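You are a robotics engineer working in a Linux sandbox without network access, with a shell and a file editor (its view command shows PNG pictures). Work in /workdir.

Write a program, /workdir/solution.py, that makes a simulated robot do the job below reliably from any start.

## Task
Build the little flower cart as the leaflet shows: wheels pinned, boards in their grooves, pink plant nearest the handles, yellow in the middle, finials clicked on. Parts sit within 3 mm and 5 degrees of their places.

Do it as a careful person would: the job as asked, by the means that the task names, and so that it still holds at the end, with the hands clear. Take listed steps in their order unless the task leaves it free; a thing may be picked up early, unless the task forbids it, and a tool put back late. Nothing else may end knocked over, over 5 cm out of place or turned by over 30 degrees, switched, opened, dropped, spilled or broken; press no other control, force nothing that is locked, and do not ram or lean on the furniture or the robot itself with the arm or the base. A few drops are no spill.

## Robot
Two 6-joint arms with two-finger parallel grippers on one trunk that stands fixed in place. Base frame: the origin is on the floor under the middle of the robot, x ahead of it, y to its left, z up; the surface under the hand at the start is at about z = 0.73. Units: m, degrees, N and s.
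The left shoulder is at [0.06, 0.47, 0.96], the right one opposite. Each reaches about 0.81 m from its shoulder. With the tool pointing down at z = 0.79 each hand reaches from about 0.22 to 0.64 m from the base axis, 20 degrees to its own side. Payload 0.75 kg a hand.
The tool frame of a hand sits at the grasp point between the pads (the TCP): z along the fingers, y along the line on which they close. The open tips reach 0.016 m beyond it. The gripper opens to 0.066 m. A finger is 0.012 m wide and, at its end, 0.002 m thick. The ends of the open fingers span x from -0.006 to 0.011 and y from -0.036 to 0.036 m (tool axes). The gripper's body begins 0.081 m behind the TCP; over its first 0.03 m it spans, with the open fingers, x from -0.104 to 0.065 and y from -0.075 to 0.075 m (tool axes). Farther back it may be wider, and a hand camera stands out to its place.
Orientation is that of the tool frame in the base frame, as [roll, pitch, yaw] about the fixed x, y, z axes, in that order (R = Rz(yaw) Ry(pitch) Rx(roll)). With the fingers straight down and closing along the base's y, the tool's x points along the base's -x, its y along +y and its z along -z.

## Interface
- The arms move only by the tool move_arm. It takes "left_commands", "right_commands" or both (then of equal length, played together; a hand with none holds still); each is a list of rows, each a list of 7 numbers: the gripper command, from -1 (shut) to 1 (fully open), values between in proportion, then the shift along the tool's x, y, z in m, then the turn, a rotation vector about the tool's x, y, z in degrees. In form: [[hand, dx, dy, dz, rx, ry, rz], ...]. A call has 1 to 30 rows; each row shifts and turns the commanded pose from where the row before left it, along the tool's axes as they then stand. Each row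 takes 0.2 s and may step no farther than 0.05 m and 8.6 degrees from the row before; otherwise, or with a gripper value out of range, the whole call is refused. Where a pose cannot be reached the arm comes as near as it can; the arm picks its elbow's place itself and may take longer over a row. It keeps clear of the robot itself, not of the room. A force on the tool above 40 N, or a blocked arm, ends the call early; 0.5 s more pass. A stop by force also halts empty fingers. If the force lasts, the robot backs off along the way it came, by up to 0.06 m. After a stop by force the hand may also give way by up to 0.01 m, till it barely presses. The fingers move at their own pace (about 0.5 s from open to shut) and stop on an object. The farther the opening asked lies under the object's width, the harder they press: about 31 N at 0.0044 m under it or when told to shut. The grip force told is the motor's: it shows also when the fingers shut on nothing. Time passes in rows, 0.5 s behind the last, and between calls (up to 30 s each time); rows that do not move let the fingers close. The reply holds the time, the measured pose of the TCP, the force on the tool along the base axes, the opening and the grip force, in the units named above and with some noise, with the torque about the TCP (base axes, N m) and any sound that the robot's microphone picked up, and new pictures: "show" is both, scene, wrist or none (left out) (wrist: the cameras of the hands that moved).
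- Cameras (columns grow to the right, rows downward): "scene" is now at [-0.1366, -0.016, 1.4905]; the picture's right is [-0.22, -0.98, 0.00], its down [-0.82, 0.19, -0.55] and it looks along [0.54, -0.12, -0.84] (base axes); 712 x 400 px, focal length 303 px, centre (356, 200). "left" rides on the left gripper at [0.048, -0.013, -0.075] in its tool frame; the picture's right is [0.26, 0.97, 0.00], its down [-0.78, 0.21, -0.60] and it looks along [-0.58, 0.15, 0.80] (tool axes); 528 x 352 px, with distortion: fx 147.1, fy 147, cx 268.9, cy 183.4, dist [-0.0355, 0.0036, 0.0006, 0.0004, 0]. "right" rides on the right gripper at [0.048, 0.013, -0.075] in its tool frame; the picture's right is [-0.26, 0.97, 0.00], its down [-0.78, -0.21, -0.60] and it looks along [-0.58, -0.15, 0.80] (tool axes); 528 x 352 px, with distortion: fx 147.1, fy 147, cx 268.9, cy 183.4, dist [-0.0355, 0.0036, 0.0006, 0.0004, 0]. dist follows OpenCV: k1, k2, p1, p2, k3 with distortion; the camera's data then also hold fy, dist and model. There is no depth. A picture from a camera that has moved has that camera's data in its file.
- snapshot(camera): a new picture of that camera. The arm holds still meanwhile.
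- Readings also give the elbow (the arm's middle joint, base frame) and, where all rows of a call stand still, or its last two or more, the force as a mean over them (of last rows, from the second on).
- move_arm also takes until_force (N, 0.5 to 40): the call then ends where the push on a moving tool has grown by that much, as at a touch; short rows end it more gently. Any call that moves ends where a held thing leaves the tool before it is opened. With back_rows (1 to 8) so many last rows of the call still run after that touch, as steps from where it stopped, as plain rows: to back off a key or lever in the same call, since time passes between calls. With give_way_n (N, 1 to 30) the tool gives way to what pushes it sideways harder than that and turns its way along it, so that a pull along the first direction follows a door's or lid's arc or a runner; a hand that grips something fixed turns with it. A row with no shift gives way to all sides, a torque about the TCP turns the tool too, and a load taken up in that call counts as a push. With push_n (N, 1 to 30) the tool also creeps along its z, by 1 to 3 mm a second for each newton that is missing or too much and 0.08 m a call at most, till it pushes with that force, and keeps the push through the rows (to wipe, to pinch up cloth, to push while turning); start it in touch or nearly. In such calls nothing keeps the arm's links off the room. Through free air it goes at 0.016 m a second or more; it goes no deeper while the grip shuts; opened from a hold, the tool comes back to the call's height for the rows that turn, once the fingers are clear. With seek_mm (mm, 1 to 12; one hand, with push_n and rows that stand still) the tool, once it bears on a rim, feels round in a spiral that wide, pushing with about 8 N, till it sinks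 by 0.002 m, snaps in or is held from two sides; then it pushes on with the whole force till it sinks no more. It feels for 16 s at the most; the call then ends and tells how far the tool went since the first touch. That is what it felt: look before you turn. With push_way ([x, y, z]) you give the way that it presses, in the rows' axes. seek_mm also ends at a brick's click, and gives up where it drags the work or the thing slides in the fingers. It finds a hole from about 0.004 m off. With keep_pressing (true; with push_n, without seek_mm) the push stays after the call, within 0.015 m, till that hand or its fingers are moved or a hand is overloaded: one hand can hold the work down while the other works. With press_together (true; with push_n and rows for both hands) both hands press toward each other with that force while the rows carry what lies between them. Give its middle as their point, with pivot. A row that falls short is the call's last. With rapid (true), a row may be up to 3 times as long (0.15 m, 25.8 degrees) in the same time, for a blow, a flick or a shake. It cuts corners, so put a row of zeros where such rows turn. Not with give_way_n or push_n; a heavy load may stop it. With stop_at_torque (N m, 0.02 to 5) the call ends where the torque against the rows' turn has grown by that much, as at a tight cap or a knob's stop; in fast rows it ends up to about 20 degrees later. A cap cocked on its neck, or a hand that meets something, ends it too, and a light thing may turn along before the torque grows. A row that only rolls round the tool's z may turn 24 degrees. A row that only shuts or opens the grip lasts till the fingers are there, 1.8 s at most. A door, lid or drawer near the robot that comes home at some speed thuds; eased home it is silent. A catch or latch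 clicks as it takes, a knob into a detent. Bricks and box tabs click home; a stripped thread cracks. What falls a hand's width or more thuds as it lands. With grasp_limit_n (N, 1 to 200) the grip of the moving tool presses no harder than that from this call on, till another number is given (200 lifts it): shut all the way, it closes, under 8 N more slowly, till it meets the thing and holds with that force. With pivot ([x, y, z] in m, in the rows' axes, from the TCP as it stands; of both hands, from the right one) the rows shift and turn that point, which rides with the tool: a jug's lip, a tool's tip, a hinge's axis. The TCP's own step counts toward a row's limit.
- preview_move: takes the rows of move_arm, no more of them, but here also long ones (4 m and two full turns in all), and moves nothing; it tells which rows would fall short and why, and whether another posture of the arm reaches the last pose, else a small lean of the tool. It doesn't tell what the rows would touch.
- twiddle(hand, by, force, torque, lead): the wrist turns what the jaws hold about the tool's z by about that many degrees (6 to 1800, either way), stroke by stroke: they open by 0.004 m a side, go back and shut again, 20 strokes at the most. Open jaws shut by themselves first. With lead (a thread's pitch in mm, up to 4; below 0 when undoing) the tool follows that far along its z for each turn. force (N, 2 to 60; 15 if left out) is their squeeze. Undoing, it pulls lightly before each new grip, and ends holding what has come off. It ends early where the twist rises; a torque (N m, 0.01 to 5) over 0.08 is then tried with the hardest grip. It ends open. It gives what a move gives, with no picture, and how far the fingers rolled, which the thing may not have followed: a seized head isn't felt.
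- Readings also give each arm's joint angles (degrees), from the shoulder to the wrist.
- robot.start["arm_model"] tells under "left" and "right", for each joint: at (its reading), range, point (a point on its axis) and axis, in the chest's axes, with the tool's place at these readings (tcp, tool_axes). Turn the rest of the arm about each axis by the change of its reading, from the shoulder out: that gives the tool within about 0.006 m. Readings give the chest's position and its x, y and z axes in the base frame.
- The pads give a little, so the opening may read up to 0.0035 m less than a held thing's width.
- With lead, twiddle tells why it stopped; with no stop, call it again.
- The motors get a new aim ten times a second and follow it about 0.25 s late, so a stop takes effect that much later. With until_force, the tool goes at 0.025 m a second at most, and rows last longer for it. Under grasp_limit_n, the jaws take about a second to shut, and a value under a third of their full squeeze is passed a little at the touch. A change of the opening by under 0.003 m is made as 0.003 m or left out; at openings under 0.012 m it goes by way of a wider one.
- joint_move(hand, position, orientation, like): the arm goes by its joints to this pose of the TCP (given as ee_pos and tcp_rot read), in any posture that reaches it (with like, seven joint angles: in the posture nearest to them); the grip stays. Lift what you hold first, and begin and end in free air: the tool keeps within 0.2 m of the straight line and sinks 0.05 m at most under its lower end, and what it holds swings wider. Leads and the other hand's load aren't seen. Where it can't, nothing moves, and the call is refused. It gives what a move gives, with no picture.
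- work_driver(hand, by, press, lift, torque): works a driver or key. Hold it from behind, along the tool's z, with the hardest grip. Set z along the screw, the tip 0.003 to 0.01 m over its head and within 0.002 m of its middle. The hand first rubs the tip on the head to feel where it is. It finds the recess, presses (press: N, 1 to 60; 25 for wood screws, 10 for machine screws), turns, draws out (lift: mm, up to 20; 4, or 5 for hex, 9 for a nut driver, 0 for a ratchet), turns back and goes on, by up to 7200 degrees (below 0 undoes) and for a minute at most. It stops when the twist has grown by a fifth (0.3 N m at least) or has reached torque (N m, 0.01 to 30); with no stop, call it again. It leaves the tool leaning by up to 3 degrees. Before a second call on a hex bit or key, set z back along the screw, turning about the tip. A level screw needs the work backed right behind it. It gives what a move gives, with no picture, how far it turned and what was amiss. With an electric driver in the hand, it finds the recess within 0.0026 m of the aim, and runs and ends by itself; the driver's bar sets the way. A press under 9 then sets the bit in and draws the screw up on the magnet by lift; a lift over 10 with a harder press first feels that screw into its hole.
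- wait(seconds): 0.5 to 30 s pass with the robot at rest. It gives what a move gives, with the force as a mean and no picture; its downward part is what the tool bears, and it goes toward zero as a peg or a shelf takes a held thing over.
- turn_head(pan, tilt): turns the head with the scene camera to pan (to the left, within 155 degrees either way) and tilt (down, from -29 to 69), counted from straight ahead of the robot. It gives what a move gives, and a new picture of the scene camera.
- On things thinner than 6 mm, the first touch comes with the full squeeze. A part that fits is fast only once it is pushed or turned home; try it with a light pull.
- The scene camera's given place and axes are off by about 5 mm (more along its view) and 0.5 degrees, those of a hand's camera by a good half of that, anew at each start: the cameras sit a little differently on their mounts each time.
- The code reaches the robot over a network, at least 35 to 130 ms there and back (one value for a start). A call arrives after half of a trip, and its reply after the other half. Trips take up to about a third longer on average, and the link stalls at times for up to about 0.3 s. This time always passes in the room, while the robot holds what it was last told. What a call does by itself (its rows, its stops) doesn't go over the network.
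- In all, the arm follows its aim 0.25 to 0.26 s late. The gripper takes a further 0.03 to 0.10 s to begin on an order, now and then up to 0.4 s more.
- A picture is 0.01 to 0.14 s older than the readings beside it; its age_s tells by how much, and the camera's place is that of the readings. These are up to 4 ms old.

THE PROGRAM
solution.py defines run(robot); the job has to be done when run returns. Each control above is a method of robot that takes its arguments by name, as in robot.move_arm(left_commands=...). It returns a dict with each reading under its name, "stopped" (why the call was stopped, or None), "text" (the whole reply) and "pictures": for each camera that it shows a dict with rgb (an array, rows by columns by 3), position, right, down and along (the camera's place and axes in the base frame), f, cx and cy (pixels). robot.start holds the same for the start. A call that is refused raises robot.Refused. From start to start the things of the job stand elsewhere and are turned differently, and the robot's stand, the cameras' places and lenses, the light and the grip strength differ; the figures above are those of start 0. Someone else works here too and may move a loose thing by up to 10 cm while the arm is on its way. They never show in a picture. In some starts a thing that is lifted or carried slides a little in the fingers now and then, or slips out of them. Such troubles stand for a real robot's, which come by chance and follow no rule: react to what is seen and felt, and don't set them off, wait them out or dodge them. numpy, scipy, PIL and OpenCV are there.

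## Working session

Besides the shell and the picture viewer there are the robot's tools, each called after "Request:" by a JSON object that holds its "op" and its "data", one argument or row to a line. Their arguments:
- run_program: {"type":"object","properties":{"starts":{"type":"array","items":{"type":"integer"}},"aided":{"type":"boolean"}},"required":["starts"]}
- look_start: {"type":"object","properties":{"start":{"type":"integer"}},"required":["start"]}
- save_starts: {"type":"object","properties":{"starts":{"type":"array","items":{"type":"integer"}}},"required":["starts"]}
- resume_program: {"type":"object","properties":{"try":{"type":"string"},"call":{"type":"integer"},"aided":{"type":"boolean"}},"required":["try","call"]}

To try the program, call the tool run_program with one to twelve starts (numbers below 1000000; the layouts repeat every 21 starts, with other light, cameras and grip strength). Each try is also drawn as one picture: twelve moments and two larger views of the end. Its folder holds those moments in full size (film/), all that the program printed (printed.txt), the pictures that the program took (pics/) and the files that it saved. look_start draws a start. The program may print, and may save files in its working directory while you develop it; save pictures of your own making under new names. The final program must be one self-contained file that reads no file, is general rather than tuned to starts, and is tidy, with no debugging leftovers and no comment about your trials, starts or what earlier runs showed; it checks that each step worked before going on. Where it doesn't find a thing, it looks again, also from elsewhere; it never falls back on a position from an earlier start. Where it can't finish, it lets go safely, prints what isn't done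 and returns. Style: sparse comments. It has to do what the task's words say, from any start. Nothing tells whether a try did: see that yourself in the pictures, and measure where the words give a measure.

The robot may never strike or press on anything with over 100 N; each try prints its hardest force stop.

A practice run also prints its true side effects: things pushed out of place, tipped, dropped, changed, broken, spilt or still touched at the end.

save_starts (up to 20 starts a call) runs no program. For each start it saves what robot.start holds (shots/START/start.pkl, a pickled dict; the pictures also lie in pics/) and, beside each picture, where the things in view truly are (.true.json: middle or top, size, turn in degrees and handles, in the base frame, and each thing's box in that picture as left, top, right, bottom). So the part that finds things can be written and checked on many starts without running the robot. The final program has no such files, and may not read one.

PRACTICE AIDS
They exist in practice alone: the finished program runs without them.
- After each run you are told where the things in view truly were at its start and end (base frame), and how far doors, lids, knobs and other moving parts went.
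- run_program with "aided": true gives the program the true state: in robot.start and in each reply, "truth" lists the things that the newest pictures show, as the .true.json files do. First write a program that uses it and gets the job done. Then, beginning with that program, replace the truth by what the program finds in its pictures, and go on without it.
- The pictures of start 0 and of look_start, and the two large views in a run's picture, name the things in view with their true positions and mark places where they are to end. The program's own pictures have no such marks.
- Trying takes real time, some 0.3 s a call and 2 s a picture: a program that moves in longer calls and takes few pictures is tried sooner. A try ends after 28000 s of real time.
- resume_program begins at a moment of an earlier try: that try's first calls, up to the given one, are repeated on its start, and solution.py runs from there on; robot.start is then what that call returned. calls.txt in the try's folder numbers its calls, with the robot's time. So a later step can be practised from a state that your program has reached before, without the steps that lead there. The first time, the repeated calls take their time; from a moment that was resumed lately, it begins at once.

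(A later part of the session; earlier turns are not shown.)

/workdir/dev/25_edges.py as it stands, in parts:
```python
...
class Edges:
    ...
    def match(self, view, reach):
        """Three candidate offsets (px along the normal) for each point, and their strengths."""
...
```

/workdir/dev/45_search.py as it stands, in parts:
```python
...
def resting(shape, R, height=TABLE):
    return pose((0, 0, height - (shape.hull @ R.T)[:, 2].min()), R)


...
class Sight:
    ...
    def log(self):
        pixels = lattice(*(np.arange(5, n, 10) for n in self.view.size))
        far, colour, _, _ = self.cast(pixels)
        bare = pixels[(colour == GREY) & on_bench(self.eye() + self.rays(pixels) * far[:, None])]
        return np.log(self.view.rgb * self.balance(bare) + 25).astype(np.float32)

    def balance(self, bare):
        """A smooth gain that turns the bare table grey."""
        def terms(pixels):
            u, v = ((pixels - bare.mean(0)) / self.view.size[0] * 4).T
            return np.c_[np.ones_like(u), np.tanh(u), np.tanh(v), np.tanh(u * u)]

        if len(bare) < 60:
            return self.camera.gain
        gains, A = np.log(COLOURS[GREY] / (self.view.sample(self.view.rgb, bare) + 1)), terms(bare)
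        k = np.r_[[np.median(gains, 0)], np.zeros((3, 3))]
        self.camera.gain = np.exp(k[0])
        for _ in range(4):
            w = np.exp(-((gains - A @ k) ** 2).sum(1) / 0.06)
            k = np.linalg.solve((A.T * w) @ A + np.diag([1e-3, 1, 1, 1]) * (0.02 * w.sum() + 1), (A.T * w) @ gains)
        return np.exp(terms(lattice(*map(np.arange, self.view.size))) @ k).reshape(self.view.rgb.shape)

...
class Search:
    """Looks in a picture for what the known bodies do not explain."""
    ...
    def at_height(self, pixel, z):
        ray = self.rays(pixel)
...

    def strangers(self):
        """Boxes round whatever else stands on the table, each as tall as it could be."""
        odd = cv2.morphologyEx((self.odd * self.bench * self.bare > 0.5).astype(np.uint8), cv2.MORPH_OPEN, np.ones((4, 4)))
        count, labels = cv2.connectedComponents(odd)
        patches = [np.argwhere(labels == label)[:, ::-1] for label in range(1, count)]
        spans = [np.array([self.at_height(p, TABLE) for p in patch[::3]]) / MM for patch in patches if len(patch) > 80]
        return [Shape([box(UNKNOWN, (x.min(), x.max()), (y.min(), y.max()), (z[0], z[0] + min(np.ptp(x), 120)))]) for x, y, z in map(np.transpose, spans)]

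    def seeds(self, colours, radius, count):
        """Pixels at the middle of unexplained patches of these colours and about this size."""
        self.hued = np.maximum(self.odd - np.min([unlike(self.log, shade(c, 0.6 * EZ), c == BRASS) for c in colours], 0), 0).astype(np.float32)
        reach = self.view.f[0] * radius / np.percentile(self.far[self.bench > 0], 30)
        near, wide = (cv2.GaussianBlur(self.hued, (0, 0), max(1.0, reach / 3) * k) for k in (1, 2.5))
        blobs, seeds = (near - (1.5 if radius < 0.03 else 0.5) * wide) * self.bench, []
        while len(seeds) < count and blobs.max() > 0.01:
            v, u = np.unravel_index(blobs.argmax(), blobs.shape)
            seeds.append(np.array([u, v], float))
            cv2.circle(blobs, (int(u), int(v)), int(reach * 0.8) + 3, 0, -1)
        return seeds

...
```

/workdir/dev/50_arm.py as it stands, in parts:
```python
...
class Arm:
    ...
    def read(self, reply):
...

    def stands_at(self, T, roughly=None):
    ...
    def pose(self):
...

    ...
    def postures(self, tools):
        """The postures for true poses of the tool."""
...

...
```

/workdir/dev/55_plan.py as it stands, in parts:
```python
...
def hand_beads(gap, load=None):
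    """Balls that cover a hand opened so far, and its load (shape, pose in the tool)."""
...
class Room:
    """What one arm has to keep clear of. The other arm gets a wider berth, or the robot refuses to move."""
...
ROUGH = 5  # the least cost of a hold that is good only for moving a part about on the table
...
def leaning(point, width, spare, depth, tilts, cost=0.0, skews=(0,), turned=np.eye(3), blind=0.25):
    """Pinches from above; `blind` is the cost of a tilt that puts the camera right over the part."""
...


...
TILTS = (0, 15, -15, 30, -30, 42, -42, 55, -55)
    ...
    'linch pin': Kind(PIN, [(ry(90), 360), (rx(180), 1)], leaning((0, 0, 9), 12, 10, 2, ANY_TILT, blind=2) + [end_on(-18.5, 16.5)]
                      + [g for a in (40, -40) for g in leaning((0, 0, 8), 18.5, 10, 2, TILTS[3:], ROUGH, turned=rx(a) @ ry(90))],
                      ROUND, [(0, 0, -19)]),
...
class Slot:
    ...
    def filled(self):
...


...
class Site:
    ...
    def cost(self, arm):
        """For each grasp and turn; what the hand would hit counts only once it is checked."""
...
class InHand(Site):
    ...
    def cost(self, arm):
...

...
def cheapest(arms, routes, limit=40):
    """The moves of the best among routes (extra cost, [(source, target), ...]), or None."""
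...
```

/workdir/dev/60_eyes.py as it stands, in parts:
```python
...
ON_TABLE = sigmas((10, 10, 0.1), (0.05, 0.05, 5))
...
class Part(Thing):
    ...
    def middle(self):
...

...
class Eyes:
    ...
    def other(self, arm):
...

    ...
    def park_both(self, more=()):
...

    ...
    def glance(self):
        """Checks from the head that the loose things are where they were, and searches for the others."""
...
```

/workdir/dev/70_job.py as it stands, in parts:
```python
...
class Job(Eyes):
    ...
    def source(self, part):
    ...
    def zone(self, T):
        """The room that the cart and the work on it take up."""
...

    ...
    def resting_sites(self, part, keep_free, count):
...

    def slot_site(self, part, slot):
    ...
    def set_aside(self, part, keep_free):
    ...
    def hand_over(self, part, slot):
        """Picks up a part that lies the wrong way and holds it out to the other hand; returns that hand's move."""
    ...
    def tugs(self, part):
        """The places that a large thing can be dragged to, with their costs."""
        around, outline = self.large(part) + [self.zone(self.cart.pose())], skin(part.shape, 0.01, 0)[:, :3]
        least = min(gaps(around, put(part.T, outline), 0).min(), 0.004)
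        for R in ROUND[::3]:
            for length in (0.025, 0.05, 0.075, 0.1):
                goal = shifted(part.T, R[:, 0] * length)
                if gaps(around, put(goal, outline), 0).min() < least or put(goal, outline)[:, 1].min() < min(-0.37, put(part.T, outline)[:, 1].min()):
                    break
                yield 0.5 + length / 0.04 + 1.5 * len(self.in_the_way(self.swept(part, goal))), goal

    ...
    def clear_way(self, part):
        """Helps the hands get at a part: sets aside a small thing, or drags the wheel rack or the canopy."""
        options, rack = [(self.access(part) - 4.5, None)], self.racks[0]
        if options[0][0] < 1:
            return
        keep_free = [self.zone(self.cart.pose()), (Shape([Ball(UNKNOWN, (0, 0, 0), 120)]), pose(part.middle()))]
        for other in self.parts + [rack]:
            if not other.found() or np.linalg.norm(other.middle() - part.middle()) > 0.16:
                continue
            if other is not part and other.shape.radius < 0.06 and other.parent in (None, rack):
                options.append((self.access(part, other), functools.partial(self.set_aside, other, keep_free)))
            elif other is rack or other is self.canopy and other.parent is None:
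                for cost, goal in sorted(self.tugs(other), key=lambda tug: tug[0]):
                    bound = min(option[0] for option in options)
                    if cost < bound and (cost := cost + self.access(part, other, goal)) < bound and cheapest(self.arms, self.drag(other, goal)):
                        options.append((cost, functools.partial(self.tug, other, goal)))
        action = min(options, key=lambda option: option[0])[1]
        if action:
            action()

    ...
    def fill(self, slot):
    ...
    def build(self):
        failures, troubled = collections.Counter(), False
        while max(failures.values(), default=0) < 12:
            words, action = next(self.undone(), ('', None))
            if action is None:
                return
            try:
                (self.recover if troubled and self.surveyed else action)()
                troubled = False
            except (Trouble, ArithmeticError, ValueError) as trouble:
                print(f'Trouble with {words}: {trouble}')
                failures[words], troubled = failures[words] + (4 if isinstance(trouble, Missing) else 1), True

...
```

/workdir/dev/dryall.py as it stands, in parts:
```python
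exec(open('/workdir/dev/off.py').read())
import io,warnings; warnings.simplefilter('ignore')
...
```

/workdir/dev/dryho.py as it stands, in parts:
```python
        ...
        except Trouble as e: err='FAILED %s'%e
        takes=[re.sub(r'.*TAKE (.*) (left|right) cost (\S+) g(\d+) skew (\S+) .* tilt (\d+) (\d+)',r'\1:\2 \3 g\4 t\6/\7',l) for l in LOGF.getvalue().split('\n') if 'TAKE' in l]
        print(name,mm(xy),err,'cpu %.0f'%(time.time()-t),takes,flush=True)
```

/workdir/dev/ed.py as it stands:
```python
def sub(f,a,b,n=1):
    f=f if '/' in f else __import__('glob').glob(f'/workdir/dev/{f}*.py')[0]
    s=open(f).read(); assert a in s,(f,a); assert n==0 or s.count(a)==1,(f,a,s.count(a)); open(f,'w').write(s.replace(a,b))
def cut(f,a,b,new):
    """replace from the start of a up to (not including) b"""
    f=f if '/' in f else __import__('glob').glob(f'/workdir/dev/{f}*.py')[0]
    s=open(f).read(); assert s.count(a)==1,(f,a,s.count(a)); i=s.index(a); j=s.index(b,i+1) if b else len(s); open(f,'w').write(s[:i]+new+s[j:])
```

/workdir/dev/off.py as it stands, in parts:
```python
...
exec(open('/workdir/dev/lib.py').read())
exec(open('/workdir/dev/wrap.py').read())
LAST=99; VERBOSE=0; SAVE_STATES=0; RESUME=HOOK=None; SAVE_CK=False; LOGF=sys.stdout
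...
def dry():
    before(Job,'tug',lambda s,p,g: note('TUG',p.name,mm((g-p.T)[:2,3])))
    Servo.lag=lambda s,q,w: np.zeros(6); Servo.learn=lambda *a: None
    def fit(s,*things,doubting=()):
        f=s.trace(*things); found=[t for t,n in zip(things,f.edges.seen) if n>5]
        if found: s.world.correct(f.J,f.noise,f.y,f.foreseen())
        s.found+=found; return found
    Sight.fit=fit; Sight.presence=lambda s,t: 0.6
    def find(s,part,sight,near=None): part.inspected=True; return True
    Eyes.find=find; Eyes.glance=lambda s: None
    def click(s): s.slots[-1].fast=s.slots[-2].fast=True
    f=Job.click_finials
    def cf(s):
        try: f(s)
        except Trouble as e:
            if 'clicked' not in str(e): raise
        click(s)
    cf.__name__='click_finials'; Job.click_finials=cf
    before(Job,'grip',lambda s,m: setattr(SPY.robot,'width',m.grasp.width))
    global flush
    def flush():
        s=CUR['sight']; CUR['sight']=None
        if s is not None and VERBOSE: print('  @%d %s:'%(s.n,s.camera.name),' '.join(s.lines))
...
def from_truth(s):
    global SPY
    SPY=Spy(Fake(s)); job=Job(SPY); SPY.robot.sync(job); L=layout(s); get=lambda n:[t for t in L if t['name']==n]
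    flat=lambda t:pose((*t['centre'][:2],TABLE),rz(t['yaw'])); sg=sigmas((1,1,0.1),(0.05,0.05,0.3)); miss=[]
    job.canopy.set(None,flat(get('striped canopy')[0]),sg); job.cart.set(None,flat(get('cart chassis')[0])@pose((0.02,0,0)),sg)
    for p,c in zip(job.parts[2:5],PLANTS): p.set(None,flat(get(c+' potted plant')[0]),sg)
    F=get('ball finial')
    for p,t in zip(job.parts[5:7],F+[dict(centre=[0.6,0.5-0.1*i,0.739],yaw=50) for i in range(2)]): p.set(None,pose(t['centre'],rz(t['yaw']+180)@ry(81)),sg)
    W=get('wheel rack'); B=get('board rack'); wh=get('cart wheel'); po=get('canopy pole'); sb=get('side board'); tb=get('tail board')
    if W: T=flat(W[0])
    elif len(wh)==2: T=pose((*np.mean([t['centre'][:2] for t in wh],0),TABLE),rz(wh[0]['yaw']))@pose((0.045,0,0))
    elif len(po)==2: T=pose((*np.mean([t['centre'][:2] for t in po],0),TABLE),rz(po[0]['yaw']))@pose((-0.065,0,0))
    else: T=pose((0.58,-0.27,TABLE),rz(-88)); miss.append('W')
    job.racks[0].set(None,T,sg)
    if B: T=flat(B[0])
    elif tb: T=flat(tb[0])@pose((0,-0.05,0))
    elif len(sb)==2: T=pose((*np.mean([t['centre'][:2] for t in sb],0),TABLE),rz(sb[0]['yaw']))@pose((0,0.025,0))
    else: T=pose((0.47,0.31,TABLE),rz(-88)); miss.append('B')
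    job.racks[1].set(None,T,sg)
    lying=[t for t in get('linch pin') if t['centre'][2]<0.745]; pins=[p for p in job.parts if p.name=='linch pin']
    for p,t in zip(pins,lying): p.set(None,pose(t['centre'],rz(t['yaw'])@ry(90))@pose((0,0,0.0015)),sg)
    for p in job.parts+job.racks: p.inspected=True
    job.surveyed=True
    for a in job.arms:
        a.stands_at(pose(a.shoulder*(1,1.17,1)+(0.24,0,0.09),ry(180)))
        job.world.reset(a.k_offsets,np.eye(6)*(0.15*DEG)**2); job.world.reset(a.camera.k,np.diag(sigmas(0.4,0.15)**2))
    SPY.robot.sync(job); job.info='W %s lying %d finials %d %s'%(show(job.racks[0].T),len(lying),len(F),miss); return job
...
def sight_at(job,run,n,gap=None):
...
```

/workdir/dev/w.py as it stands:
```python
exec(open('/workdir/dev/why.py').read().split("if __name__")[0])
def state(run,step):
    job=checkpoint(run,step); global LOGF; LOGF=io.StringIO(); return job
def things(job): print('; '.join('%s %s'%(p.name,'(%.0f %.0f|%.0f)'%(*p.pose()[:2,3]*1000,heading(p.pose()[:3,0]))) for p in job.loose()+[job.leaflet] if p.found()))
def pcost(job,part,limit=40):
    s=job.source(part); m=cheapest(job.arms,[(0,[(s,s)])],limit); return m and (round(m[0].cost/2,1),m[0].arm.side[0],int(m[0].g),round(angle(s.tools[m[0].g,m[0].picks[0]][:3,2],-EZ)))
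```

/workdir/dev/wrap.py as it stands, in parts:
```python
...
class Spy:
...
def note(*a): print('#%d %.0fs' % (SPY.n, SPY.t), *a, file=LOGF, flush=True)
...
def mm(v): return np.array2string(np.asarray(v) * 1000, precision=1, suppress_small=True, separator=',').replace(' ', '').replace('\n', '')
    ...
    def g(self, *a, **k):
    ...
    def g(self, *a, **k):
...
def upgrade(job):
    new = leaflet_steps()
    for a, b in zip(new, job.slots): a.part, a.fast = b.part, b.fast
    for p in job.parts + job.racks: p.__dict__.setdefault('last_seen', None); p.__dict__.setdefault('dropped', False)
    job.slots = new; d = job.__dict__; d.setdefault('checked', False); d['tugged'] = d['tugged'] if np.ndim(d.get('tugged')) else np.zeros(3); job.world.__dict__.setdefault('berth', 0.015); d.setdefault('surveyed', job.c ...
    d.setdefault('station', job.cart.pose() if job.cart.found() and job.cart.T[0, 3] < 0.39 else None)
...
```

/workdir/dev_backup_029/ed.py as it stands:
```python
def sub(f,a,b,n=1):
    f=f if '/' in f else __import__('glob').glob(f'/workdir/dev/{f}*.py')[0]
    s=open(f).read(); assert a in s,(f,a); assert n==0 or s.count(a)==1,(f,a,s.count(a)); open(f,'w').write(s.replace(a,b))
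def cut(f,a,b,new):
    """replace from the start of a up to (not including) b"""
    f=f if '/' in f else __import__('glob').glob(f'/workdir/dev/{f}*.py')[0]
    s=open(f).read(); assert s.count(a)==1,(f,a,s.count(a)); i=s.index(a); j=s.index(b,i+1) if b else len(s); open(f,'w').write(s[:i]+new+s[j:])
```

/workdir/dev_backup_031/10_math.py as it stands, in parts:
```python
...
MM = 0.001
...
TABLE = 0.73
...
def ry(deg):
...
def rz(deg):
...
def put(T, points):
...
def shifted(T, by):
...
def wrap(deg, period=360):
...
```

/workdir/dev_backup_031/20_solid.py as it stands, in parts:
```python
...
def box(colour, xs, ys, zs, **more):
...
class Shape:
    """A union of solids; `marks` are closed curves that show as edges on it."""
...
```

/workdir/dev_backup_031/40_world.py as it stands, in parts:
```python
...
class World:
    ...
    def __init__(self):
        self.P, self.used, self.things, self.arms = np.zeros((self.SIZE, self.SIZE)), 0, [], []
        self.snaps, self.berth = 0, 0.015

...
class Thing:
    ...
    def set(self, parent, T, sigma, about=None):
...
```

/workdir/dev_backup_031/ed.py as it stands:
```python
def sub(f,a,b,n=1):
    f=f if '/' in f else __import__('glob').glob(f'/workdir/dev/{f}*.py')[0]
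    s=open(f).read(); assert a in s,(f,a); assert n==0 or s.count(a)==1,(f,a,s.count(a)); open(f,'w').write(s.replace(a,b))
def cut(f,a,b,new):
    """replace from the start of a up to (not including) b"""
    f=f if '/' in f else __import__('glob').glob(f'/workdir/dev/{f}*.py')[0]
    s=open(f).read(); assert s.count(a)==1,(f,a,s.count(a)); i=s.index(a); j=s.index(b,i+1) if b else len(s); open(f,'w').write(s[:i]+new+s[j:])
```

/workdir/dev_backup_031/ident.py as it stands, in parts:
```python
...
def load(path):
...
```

```bash
cd /workdir && cat > /tmp/e.py <<'EOF'
exec(open('/workdir/dev/ed.py').read())
sub('40',"self.snaps, self.berth = 0, 0.015","self.strangers, self.snaps, self.berth = [], 0, 0.015")
sub('/workdir/dev/wrap.py',"job.world.__dict__.setdefault('berth', 0.015);","job.world.__dict__.setdefault('berth', 0.015); job.world.__dict__.setdefault('strangers', []);")
EOF
python /tmp/e.py; cat > /tmp/a.py <<'EOF'
exec(open('/workdir/dev/w.py').read())
def go(run,step,k=0):
    job=state(run,step); n0=pickle.load(open(f'/workdir/runs/{run}/ck{step:02d}.pkl','rb'))[0]
    n=[int(m[1]) for l in open(f'/workdir/runs/{run}/log.txt') if (m:=re.match(r' *@(\d+) scene',l)) and int(m[1])>n0][k]
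    for a in job.arms: a.stands_at(pose(a.shoulder*(1,1.17,1)+(0.24,0,0.09),ry(180)))
    s=sight_at(job,run,n); job.sight=lambda arm=None: s; job.glance(); t=time.time(); S=Search(s).strangers()
    print(run,n,'%.1fs'%(time.time()-t),' '.join('[x%.0f..%.0f y%.0f..%.0f h%.0f]'%(b.low[0]*1e3,b.high[0]*1e3,b.low[1]*1e3,b.high[1]*1e3,(b.high[2]-TABLE)*1e3) for b in S),flush=True)
for r in sorted(glob.glob('/workdir/runs/032_*')): go(os.path.basename(r),1)
go('032_start10',16,2); go('032_start17',9,3); go('032_start14',5,3)
EOF
OMP_NUM_THREADS=1 python /tmp/a.py 2>&1 | cut -c1-250
```

```text
032_start10 44 0.2s [x223..864 y621..647 h120] [x580..654 y-475..-419 h74] [x519..537 y-14..108 h18] [x515..536 y-82..-38 h22]
032_start14 45 0.2s [x222..872 y613..647 h120] [x525..595 y-482..-425 h70]
032_start15 44 0.2s [x223..874 y616..647 h120] [x526..593 y-481..-425 h67]
032_start16 41 0.2s [x227..861 y615..646 h120] [x530..597 y-480..-428 h67]
032_start17 43 0.2s [x224..713 y624..647 h120] [x536..602 y-476..-424 h65] [x484..496 y-24..56 h13]
032_start19 43 0.2s [x220..868 y615..648 h120] [x532..604 y-480..-425 h72]
032_start3 44 0.2s [x225..864 y625..648 h120] [x526..596 y-479..-422 h70]
032_start5 43 0.2s [x758..863 y-514..-433 h106] [x592..670 y-491..-410 h78] [x530..602 y-370..-324 h71] [x426..535 y-508..-399 h109] [x481..498 y77..199 h17]
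032_start9 46 0.2s [x226..863 y615..647 h120] [x528..600 y-486..-427 h72]
032_start10 1538 0.2s [x223..864 y621..647 h120] [x580..654 y-475..-419 h74] [x310..322 y6..91 h13]
032_start17 820 0.2s [x227..865 y621..647 h120] [x536..601 y-480..-425 h65]
032_start14 628 0.2s [x226..870 y615..646 h120] [x525..596 y-484..-428 h71]
```

```bash
cd /workdir && cat > /tmp/e.py <<'EOF'
exec(open('/workdir/dev/ed.py').read())
cut('45',"        patches = [np.argwhere","    def seeds(self","""        boxes = []
        for label in range(1, count):
            x, y, z = np.transpose([self.at_height(pixel, TABLE) for pixel in np.argwhere(labels == label)[::3, ::-1]]) / MM
            if min(np.ptp(x), np.ptp(y)) > 35:
                boxes.append(Shape([box(UNKNOWN, (x.min(), x.max()), (y.min(), y.max()), (z[0], z[0] + min(np.ptp(x), 120)))]))
        return boxes

""")
sub('70',""" or put(goal, outline)[:, 1].min() < min(-0.37, put(part.T, outline)[:, 1].min()):""",""":""")
EOF
python /tmp/e.py; sed -i 's/for r in sorted(glob.glob(.\/workdir\/runs\/032_\*.)): go(os.path.basename(r),1)/go("032_start5",1); go("032_start10",1)/' /tmp/a.py;  OMP_NUM_THREADS=1 python /tmp/a.py 2>&1 | cut -c1-250
cat > /tmp/b.py <<'EOF'
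exec(open('/workdir/dev/w.py').read())
dry()
def tk(): print([re.sub(r'.*TAKE (.*) (left|right) cost (\S+) g(\d+) skew (\S+) .* tilt (\d+) (\d+)',r'\1:\2 \3 g\4 t\6/\7',l) for l in LOGF.getvalue().split('\n') if 'TAKE' in l or 'TUG' in l])
job=state('032_start14',5); t=time.time(); job.fill(job.slots[3]); tk(); print(time.time()-t)
job=state('032_start17',9)
p=job.parts[2]; p.set(None,shifted(resting(p.shape,rz(-172.7)@ry(90)),(0.3099,-0.2603,0)),ON_TABLE/10); job.fill(job.slots[7]); job.fill(job.slots[8]); job.fill(job.slots[9]); tk()
print([l for l in LOGF.getvalue().split('\n') if 'doubt' in l or 'watch' in l])
EOF
OMP_NUM_THREADS=1 python /tmp/b.py 2>&1 | cut -c1-900
```

```text
032_start5 43 0.2s [x758..863 y-514..-433 h106] [x592..670 y-491..-410 h78] [x530..602 y-370..-324 h71] [x426..535 y-508..-399 h109]
032_start10 44 0.2s [x580..654 y-475..-419 h74]
032_start10 1538 0.2s [x580..654 y-475..-419 h74]
032_start17 820 0.2s [x536..601 y-480..-425 h65]
032_start14 628 0.2s [x525..596 y-484..-428 h71]
Traceback (most recent call last):
  File "/tmp/b.py", line 4, in <module>
    job=state('032_start14',5); t=time.time(); job.fill(job.slots[3]); tk(); print(time.time()-t)
                                               ~~~~~~~~^^^^^^^^^^^^^^
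  File "<string>", line 45, in g
  File "/workdir/dev/70_job.py", line 286, in fill
    move = moves[0] if moves else self.hand_over(part, slot)
                                  ~~~~~~~~~~~~~~^^^^^^^^^^^^
  File "/workdir/dev/70_job.py", line 195, in hand_over
    self.take(self.best([(0, [(source, source)])]))
              ~~~~~~~~~^^^^^^^^^^^^^^^^^^^^^^^^^^^
  File "/workdir/dev/70_job.py", line 119, in best
    raise Trouble(f'no hand can get at the {routes[0][1][0][0].part.name}' if routes else 'the table is full')
Trouble: no hand can get at the linch pin
```

```bash
cd /workdir && cat > /tmp/a.py <<'EOF'
exec(open('/workdir/dev/w.py').read())
job=state('032_start14',5); p=[p for p in job.parts if p.name=='linch pin' and p.parent is None][0]; a=job.arms[1]
s=job.source(p); c=s.cost(a)
for g in range(34,46):
    for t in np.flatnonzero(c[g]<np.inf):
        if abs(s.tools[g,t][2,1])<0.15:
            gr=p.kind.grasps[g]; at=a.postures(s.stops[0,g,t]); print(g,t,c[g,t].round(1),s.tools[g,t][:3,2].round(2),who(Room(a,[p],[(p.shape,s.T)],True),at,hand_beads(gr.opening)))
for g in range(34,46):
    for t in range(36):
        if abs(s.tools[g,t][2,1])<0.02 and s.tools[g,t][2,2]<0 and s.tools[g,t][0,2]>0: print(g,t,s.tools[g,t][:3,2].round(2),a.postures(s.stops[:,g,t]).round(0).tolist())
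EOF
OMP_NUM_THREADS=1 python /tmp/a.py 2>&1 | sed 's/np.float64//g' | cut -c1-200 | head -40
```

```text
40 17 2.4 [ 0.52  0.31 -0.8 ] ((-1.9), 'table', '[-1.6,-16.,16.]')
42 18 2.1 [ 0.5   0.44 -0.74] ((-12.0), 'WHEEL_RACK', '[-93.,-17.,-107.]')
44 18 3.3 [ 0.62  0.54 -0.57] ((-29.4), 'WHEEL_RACK', '[-78.5,-17.,-117.]')
44 19 2.2 [ 0.51  0.56 -0.66] ((-29.4), 'WHEEL_RACK', '[-93.,0.,-107.]')
35 18 [ 0.26 -0.43 -0.87] [[36.0, nan, nan, nan, nan, nan], [38.0, nan, nan, nan, nan, nan], [36.0, nan, nan, nan, nan, nan]]
37 18 [ 0.35 -0.57 -0.74] [[39.0, nan, nan, nan, nan, nan], [41.0, nan, nan, nan, nan, nan], [39.0, nan, nan, nan, nan, nan]]
39 18 [ 0.42 -0.7  -0.57] [[42.0, nan, nan, nan, nan, nan], [45.0, nan, nan, nan, nan, nan], [42.0, nan, nan, nan, nan, nan]]
40 18 [ 0.38  0.33 -0.87] [[25.0, 69.0, 39.0, 11.0, 43.0, 158.0], [25.0, 59.0, 52.0, 13.0, 40.0, 156.0], [25.0, 67.0, 40.0, 11.0, 45.0, 158.0]]
42 18 [ 0.5   0.44 -0.74] [[24.0, 63.0, 58.0, 32.0, 22.0, 137.0], [23.0, 54.0, 70.0, 38.0, 19.0, 130.0], [24.0, 60.0, 59.0, 30.0, 23.0, 139.0]]
44 18 [ 0.62  0.54 -0.57] [[23.0, 62.0, 68.0, 104.0, 15.0, 65.0], [22.0, 54.0, 81.0, 117.0, 17.0, 51.0], [23.0, 59.0, 69.0, 99.0, 15.0, 70.0]]
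```

```bash
cd /workdir && cat > /tmp/e.py <<'EOF'
exec(open('/workdir/dev/ed.py').read())
sub('55',"for a in (40, -40) for g in leaning((0, 0, 8), 18.5, 10, 2, TILTS[3:], ROUGH,","for a in (40, -40, 140, -140) for g in leaning((0, 0, 8), 18.5, 10, 2, (37, -37, 50, -50), ROUGH,")
sub('70',"np.linalg.norm(other.middle() - part.middle()) > 0.16:","np.linalg.norm(other.middle() - part.middle()) > other.shape.radius + 0.12:")
EOF
python /tmp/e.py; OMP_NUM_THREADS=1 python /tmp/b.py 2>&1 | cut -c1-1200
```

```text
Traceback (most recent call last):
  File "/tmp/b.py", line 4, in <module>
    job=state('032_start14',5); t=time.time(); job.fill(job.slots[3]); tk(); print(time.time()-t)
                                               ~~~~~~~~^^^^^^^^^^^^^^
  File "<string>", line 45, in g
  File "/workdir/dev/70_job.py", line 286, in fill
    move = moves[0] if moves else self.hand_over(part, slot)
                                  ~~~~~~~~~~~~~~^^^^^^^^^^^^
  File "/workdir/dev/70_job.py", line 201, in hand_over
    move = self.best(routes)
  File "/workdir/dev/70_job.py", line 119, in best
    raise Trouble(f'no hand can get at the {routes[0][1][0][0].part.name}' if routes else 'the table is full')
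Trouble: no hand can get at the linch pin
```

```bash
cd /workdir && cat > /tmp/a.py <<'EOF'
exec(open('/workdir/dev/w.py').read())
dry(); job=state('032_start14',5); p=[p for p in job.parts if p.name=='linch pin' and p.parent is None][0]; a=job.arms[1]
print([s.filled() for s in job.slots[:5]], pcost(job,p))
t=job.slot_site(p,job.slots[3]); m=cheapest(job.arms,[(0,[(t,t)])]); print(m and (m[0].cost,m[0].g))
s=job.source(p)
st=job.resting_sites(p,[job.zone(job.cart.pose())],8); print(sorted({(round(c,1),mm(d.T[:2,3])) for c,d,u in st[::18]}))
m=cheapest(job.arms,[(c,[(s,d)]) for c,d,u in st]); print(m and (m[0].cost,m[0].g))
m=cheapest(job.arms,[(c,[(u,t)]) for c,d,u in st]); print(m and (m[0].cost,m[0].g))
EOF
OMP_NUM_THREADS=1 python /tmp/a.py 2>&1 | sed 's/np.float64//g' | cut -c1-400 | head -40
```

```text
[True, True, True, False, False] ((5.3), 'r', 43, 37)
((0.5107060273115089), np.int64(8))
[((0.3), '[320.,320.]'), ((0.3), '[360.,-200.]'), ((0.4), '[260.,280.]'), ((0.4), '[280.,-200.]'), ((0.5), '[240.,60.]'), ((0.5), '[360.,-320.]'), ((0.6), '[240.,-260.]'), ((0.6), '[280.,-320.]')]
((10.768403828529001), np.int64(38))
((5.305553662619464), np.int64(1))
```

```bash
cd /workdir && cat > /tmp/a.py <<'EOF'
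exec(open('/workdir/dev/w.py').read())
dry(); job=state('032_start14',5)
f=cheapest
def cheapest(arms,routes,limit=40):
    t=time.time(); m=f(arms,routes,limit)
    if len(routes)>20: note('cheapest',len(routes),m and [(round(x.cost,1),int(x.g)) for x in m],'%.0fs'%(time.time()-t))
    return m
try: job.fill(job.slots[3])
except Trouble as e: print(e)
print(LOGF.getvalue()); things(job)
EOF
OMP_NUM_THREADS=1 python /tmp/a.py 2>&1 | sed 's/np.float64//g' | cut -c1-400 | head -40
```

```text
no hand can get at the linch pin
#0 0s STEP 5 cpu 0
#0 0s cheapest 145 None 13s
#0 0s TAKE linch pin right cost 10.5 g43 skew 0 [672.8 -155.3 735.7 | -179.3 90.0 -98.2] tilt 37 37
#13 15s gap 18.5
#17 18s cheapest 90 None 21s

wheel rack (555 -265|-94); board rack (488 318|-108); canopy (668 184|90); chassis (353 2|-90); pink plant (320 -261|40); yellow plant (385 -436|1); purple plant (420 -280|30); finial (322 243|-40); leaflet (743 -7|0)
```

```bash
cd /workdir && cat > /tmp/e.py <<'EOF'
exec(open('/workdir/dev/ed.py').read())
sub('70',"""            move = moves[0] if moves else self.hand_over(part, slot)
""","""            if not moves and part.name.split()[-1] not in ('wheel', 'board', 'pole'):
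                self.set_aside(part, [self.zone(self.cart.pose())])
                continue
            move = moves[0] if moves else self.hand_over(part, slot)
""")
sub('70',"""        for _ in range(4):
            fixed""","""        for _ in range(5):
            fixed""")
EOF
python /tmp/e.py; OMP_NUM_THREADS=1 python /tmp/b.py 2>&1 | cut -c1-1500; (OMP_NUM_THREADS=1 nohup python dev/dryall.py 0 1 2 4 5 6 7 8 > /tmp/dry_a.txt 2>&1 &) ; (OMP_NUM_THREADS=1 nohup python dev/dryall.py 10 11 12 13 15 17 18 > /tmp/dry_b.txt 2>&1 &) ; sleep 200; cat /tmp/dry_?.txt
```

```text
['linch pin:right 10.8 g38 t37/37', 'linch pin:right 0.9 g21 t2/2', 'linch pin:right 5.3 g1 t34/56']
66.99324560165405
['pink plant:right 0.3 g11 t11/5', 'pink plant:right 2.5 g6 t48/42', 'yellow plant:right 0.3 g2 t15/15', 'purple plant:right 0.2 g2 t15/15']
['#65 85s measure [[0.,0.,45.]] doubt 0.45', '#72 90s measure [[0.,0.,4.]] doubt 0.40', '#115 134s measure [[0.,0.,45.]] doubt 0.56', '#121 138s measure [[0.,0.,4.]] doubt 0.48', '#162 172s measure [[0.,0.,45.]] doubt 0.56', '#168 176s measure [[0.,0.,4.]] doubt 0.48']
Traceback (most recent call last):
  File "/workdir/dev/dryall.py", line 10, in <module>
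    try: step()
         ~~~~^^
  File "<string>", line 45, in g
  File "/workdir/dev/70_job.py", line 161, in bring_cart
    self.overview()
    ~~~~~~~~~~~~~^^
  File "/workdir/dev/60_eyes.py", line 169, in overview
    self.world.strangers = Search(sight).strangers()
                           ~~~~~~^^^^^^^
  File "/workdir/dev/45_search.py", line 134, in __init__
    self.view, self.log, self.eye, self.rays = sight.view, sight.log, sight.eye(), sight.rays
                                               ^^^^^^^^^^
AttributeError: 'NoneType' object has no attribute 'view'
Traceback (most recent call last):
  File "/workdir/dev/dryall.py", line 10, in <module>
    try: step()
         ~~~~^^
  File "<string>", line 45, in g
  File "/workdir/dev/70_job.py", line 161, in bring_cart
    self.overview()
    ~~~~~~~~~~~~~^^
  File "/workdir/dev/60_eyes.py", line 169, in overview
    self.world.strangers = Search(sight).strangers()
                           ~~~~~~^^^^^^^
  File "/workdir/dev/45_search.py", line 134, in __init__
    self.view, self.log, self.eye, self.rays = sight.view, sight.log, sight.eye(), sight.rays
                                               ^^^^^^^^^^
AttributeError: 'NoneType' object has no attribute 'view'
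```

```bash
cd /workdir && cat > /tmp/e.py <<'EOF'
exec(open('/workdir/dev/ed.py').read())
sub('/workdir/dev/off.py',"Eyes.glance=lambda s: None","Eyes.glance=lambda s: None; Eyes.overview=lambda s: s.park_both()")
sub('/workdir/dev/off.py',"    job.surveyed=True\n","    job.surveyed=True; job.world.strangers=[Shape([box(UNKNOWN,(527,600),np.array((-480,-424))+100*(s==5),(730,800))])]\n")
sub('70',"""                print(f'Trouble with {words}: {trouble}')
""","""                if str(trouble) not in told:
                    print(f'Trouble with {words}: {trouble}')
                told.add(str(trouble))
""")
sub('70',"failures, troubled = collections.Counter(), False","failures, told, troubled = collections.Counter(), set(), False")
EOF
python /tmp/e.py; (OMP_NUM_THREADS=1 nohup python dev/dryall.py 0 1 2 4 5 6 7 8 9 3 > /tmp/dry_a.txt 2>&1 &) ; (OMP_NUM_THREADS=1 nohup python dev/dryall.py 10 11 12 13 15 17 18 14 16 19 > /tmp/dry_b.txt 2>&1 &) ; sleep 240; cat /tmp/dry_?.txt; python dev/build.py
```

```text
0  calls 1241 cpu 5 ch:l0.2 ch:r0.2 wh:r0.2 wh:r0.5 li:r0.5 li:r3.4 ta:l0.7 si:l0.2 si:l0.2 pi:r0.2 ye:r0.5 pu:r0.4 po:r0.8 po:r0.0 ca:l0.8 fi:l2.0 fi:l3.3 fi:l1.7
1  calls 1192 cpu 4 pi:r0.4 ch:l0.8 wh:r0.2 wh:r1.3 li:r0.6 li:r3.7 ta:l0.7 si:l0.2 si:l0.2 pi:r0.4 ye:r0.5 pu:r0.4 po:r0.9 po:r0.0 ca:l3.1 fi:l1.7 fi:l1.7
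2  calls 1229 cpu 5 pi:r0.5 ch:l0.3 wh:r0.2 wh:r0.5 li:r0.5 li:r3.4 ta:l0.7 si:l0.2 si:l0.3 pi:r0.4 ye:r0.4 pu:r0.7 po:r0.8 po:r0.0 ca:l3.1 fi:l1.8 fi:l0.3 fi:l1.7
4  calls 1122 cpu 4 ch:r0.2 wh:r0.2 wh:r1.5 li:r0.6 li:r4.3 ta:l0.7 si:l0.2 si:l0.2 pi:l1.3 ye:r0.4 pu:r0.3 po:r0.9 po:r0.0 ca:l0.3 fi:l1.9 fi:l2.1
10  calls 1242 cpu 5 pi:l0.5 fi:l0.1 ch:l1.1 wh:r0.2 wh:r0.9 li:r0.5 li:r3.5 ta:l0.7 si:l0.2 si:l0.2 pi:l0.5 ye:r0.3 pu:r0.3 po:r0.8 po:r0.0 TUG canopy [-50.,86.6] ca:l4.9 ca:l1.7 fi:l1.8 fi:l3.1
11  calls 1253 cpu 40 pi:r0.4 ye:r0.4 ch:l0.6 wh:r0.2 wh:r0.5 li:r0.9 li:r0.5 li:r5.5 ta:l0.6 si:l0.1 si:l0.2 pi:r0.4 ye:r0.3 pu:r0.4 po:r0.8 po:r0.0 ca:l3.1 fi:l1.7 fi:l1.7
12  calls 1237 cpu 20 pu:r0.5 ch:l0.7 wh:r0.2 wh:r1.0 li:r0.6 li:r4.1 li:r5.5 ta:l0.7 si:l0.1 si:l0.2 pi:r0.3 ye:r0.4 pu:r0.4 po:r0.9 po:r0.0 ca:l1.2 fi:l1.7 fi:l1.7
```

```bash
cd /workdir; grep -c . /tmp/dry_a.txt /tmp/dry_b.txt; grep FAILED /tmp/dry_a.txt /tmp/dry_b.txt; tail -n 12 /tmp/dry_a.txt /tmp/dry_b.txt; ps aux | grep dryall | head; wc -l dev/[0-9]*.py solution.py; ls
```

```text
/tmp/dry_a.txt:5
/tmp/dry_b.txt:3
==> /tmp/dry_a.txt <==
0  calls 1241 cpu 5 ch:l0.2 ch:r0.2 wh:r0.2 wh:r0.5 li:r0.5 li:r3.4 ta:l0.7 si:l0.2 si:l0.2 pi:r0.2 ye:r0.5 pu:r0.4 po:r0.8 po:r0.0 ca:l0.8 fi:l2.0 fi:l3.3 fi:l1.7
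1  calls 1192 cpu 4 pi:r0.4 ch:l0.8 wh:r0.2 wh:r1.3 li:r0.6 li:r3.7 ta:l0.7 si:l0.2 si:l0.2 pi:r0.4 ye:r0.5 pu:r0.4 po:r0.9 po:r0.0 ca:l3.1 fi:l1.7 fi:l1.7
2  calls 1229 cpu 5 pi:r0.5 ch:l0.3 wh:r0.2 wh:r0.5 li:r0.5 li:r3.4 ta:l0.7 si:l0.2 si:l0.3 pi:r0.4 ye:r0.4 pu:r0.7 po:r0.8 po:r0.0 ca:l3.1 fi:l1.8 fi:l0.3 fi:l1.7
4  calls 1122 cpu 4 ch:r0.2 wh:r0.2 wh:r1.5 li:r0.6 li:r4.3 ta:l0.7 si:l0.2 si:l0.2 pi:l1.3 ye:r0.4 pu:r0.3 po:r0.9 po:r0.0 ca:l0.3 fi:l1.9 fi:l2.1
5  calls 1387 cpu 33 pi:l0.4 pu:r1.2 li:r0.5 ch:l0.1 wh:r1.4 TUG wheel rack [-65.,-37.5] wh:r2.1 wh:r0.5 li:r1.2 li:r0.5 li:r4.8 ta:l0.7 si:l0.2 si:l0.2 pi:l0.5 ye:r0.4 pu:r0.5 po:r0.8 po:r0.0 ca:l1.4 fi:l2.2 fi:l3.2 fi:l1.9 TUG wheel rack [65.,37.5] wh:r1.7

==> /tmp/dry_b.txt <==
10  calls 1242 cpu 5 pi:l0.5 fi:l0.1 ch:l1.1 wh:r0.2 wh:r0.9 li:r0.5 li:r3.5 ta:l0.7 si:l0.2 si:l0.2 pi:l0.5 ye:r0.3 pu:r0.3 po:r0.8 po:r0.0 TUG canopy [-50.,86.6] ca:l4.9 ca:l1.7 fi:l1.8 fi:l3.1
11  calls 1253 cpu 40 pi:r0.4 ye:r0.4 ch:l0.6 wh:r0.2 wh:r0.5 li:r0.9 li:r0.5 li:r5.5 ta:l0.6 si:l0.1 si:l0.2 pi:r0.4 ye:r0.3 pu:r0.4 po:r0.8 po:r0.0 ca:l3.1 fi:l1.7 fi:l1.7
12  calls 1237 cpu 20 pu:r0.5 ch:l0.7 wh:r0.2 wh:r1.0 li:r0.6 li:r4.1 li:r5.5 ta:l0.7 si:l0.1 si:l0.2 pi:r0.3 ye:r0.4 pu:r0.4 po:r0.9 po:r0.0 ca:l1.2 fi:l1.7 fi:l1.7
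agent     8961  0.0  0.0   4320  2636 ?        S    14:42   0:00 grep dryall
   109 dev/10_math.py
   279 dev/20_solid.py
   199 dev/25_edges.py
    83 dev/30_shapes.py
   109 dev/40_world.py
   216 dev/45_search.py
   276 dev/50_arm.py
   325 dev/55_plan.py
   294 dev/60_eyes.py
   146 dev/65_fit.py
   424 dev/70_job.py
  2631 solution.py
  5091 total
dev
dev_backup_029
dev_backup_031
layouts.txt
pics
runs
shots
solution.py
start0
```

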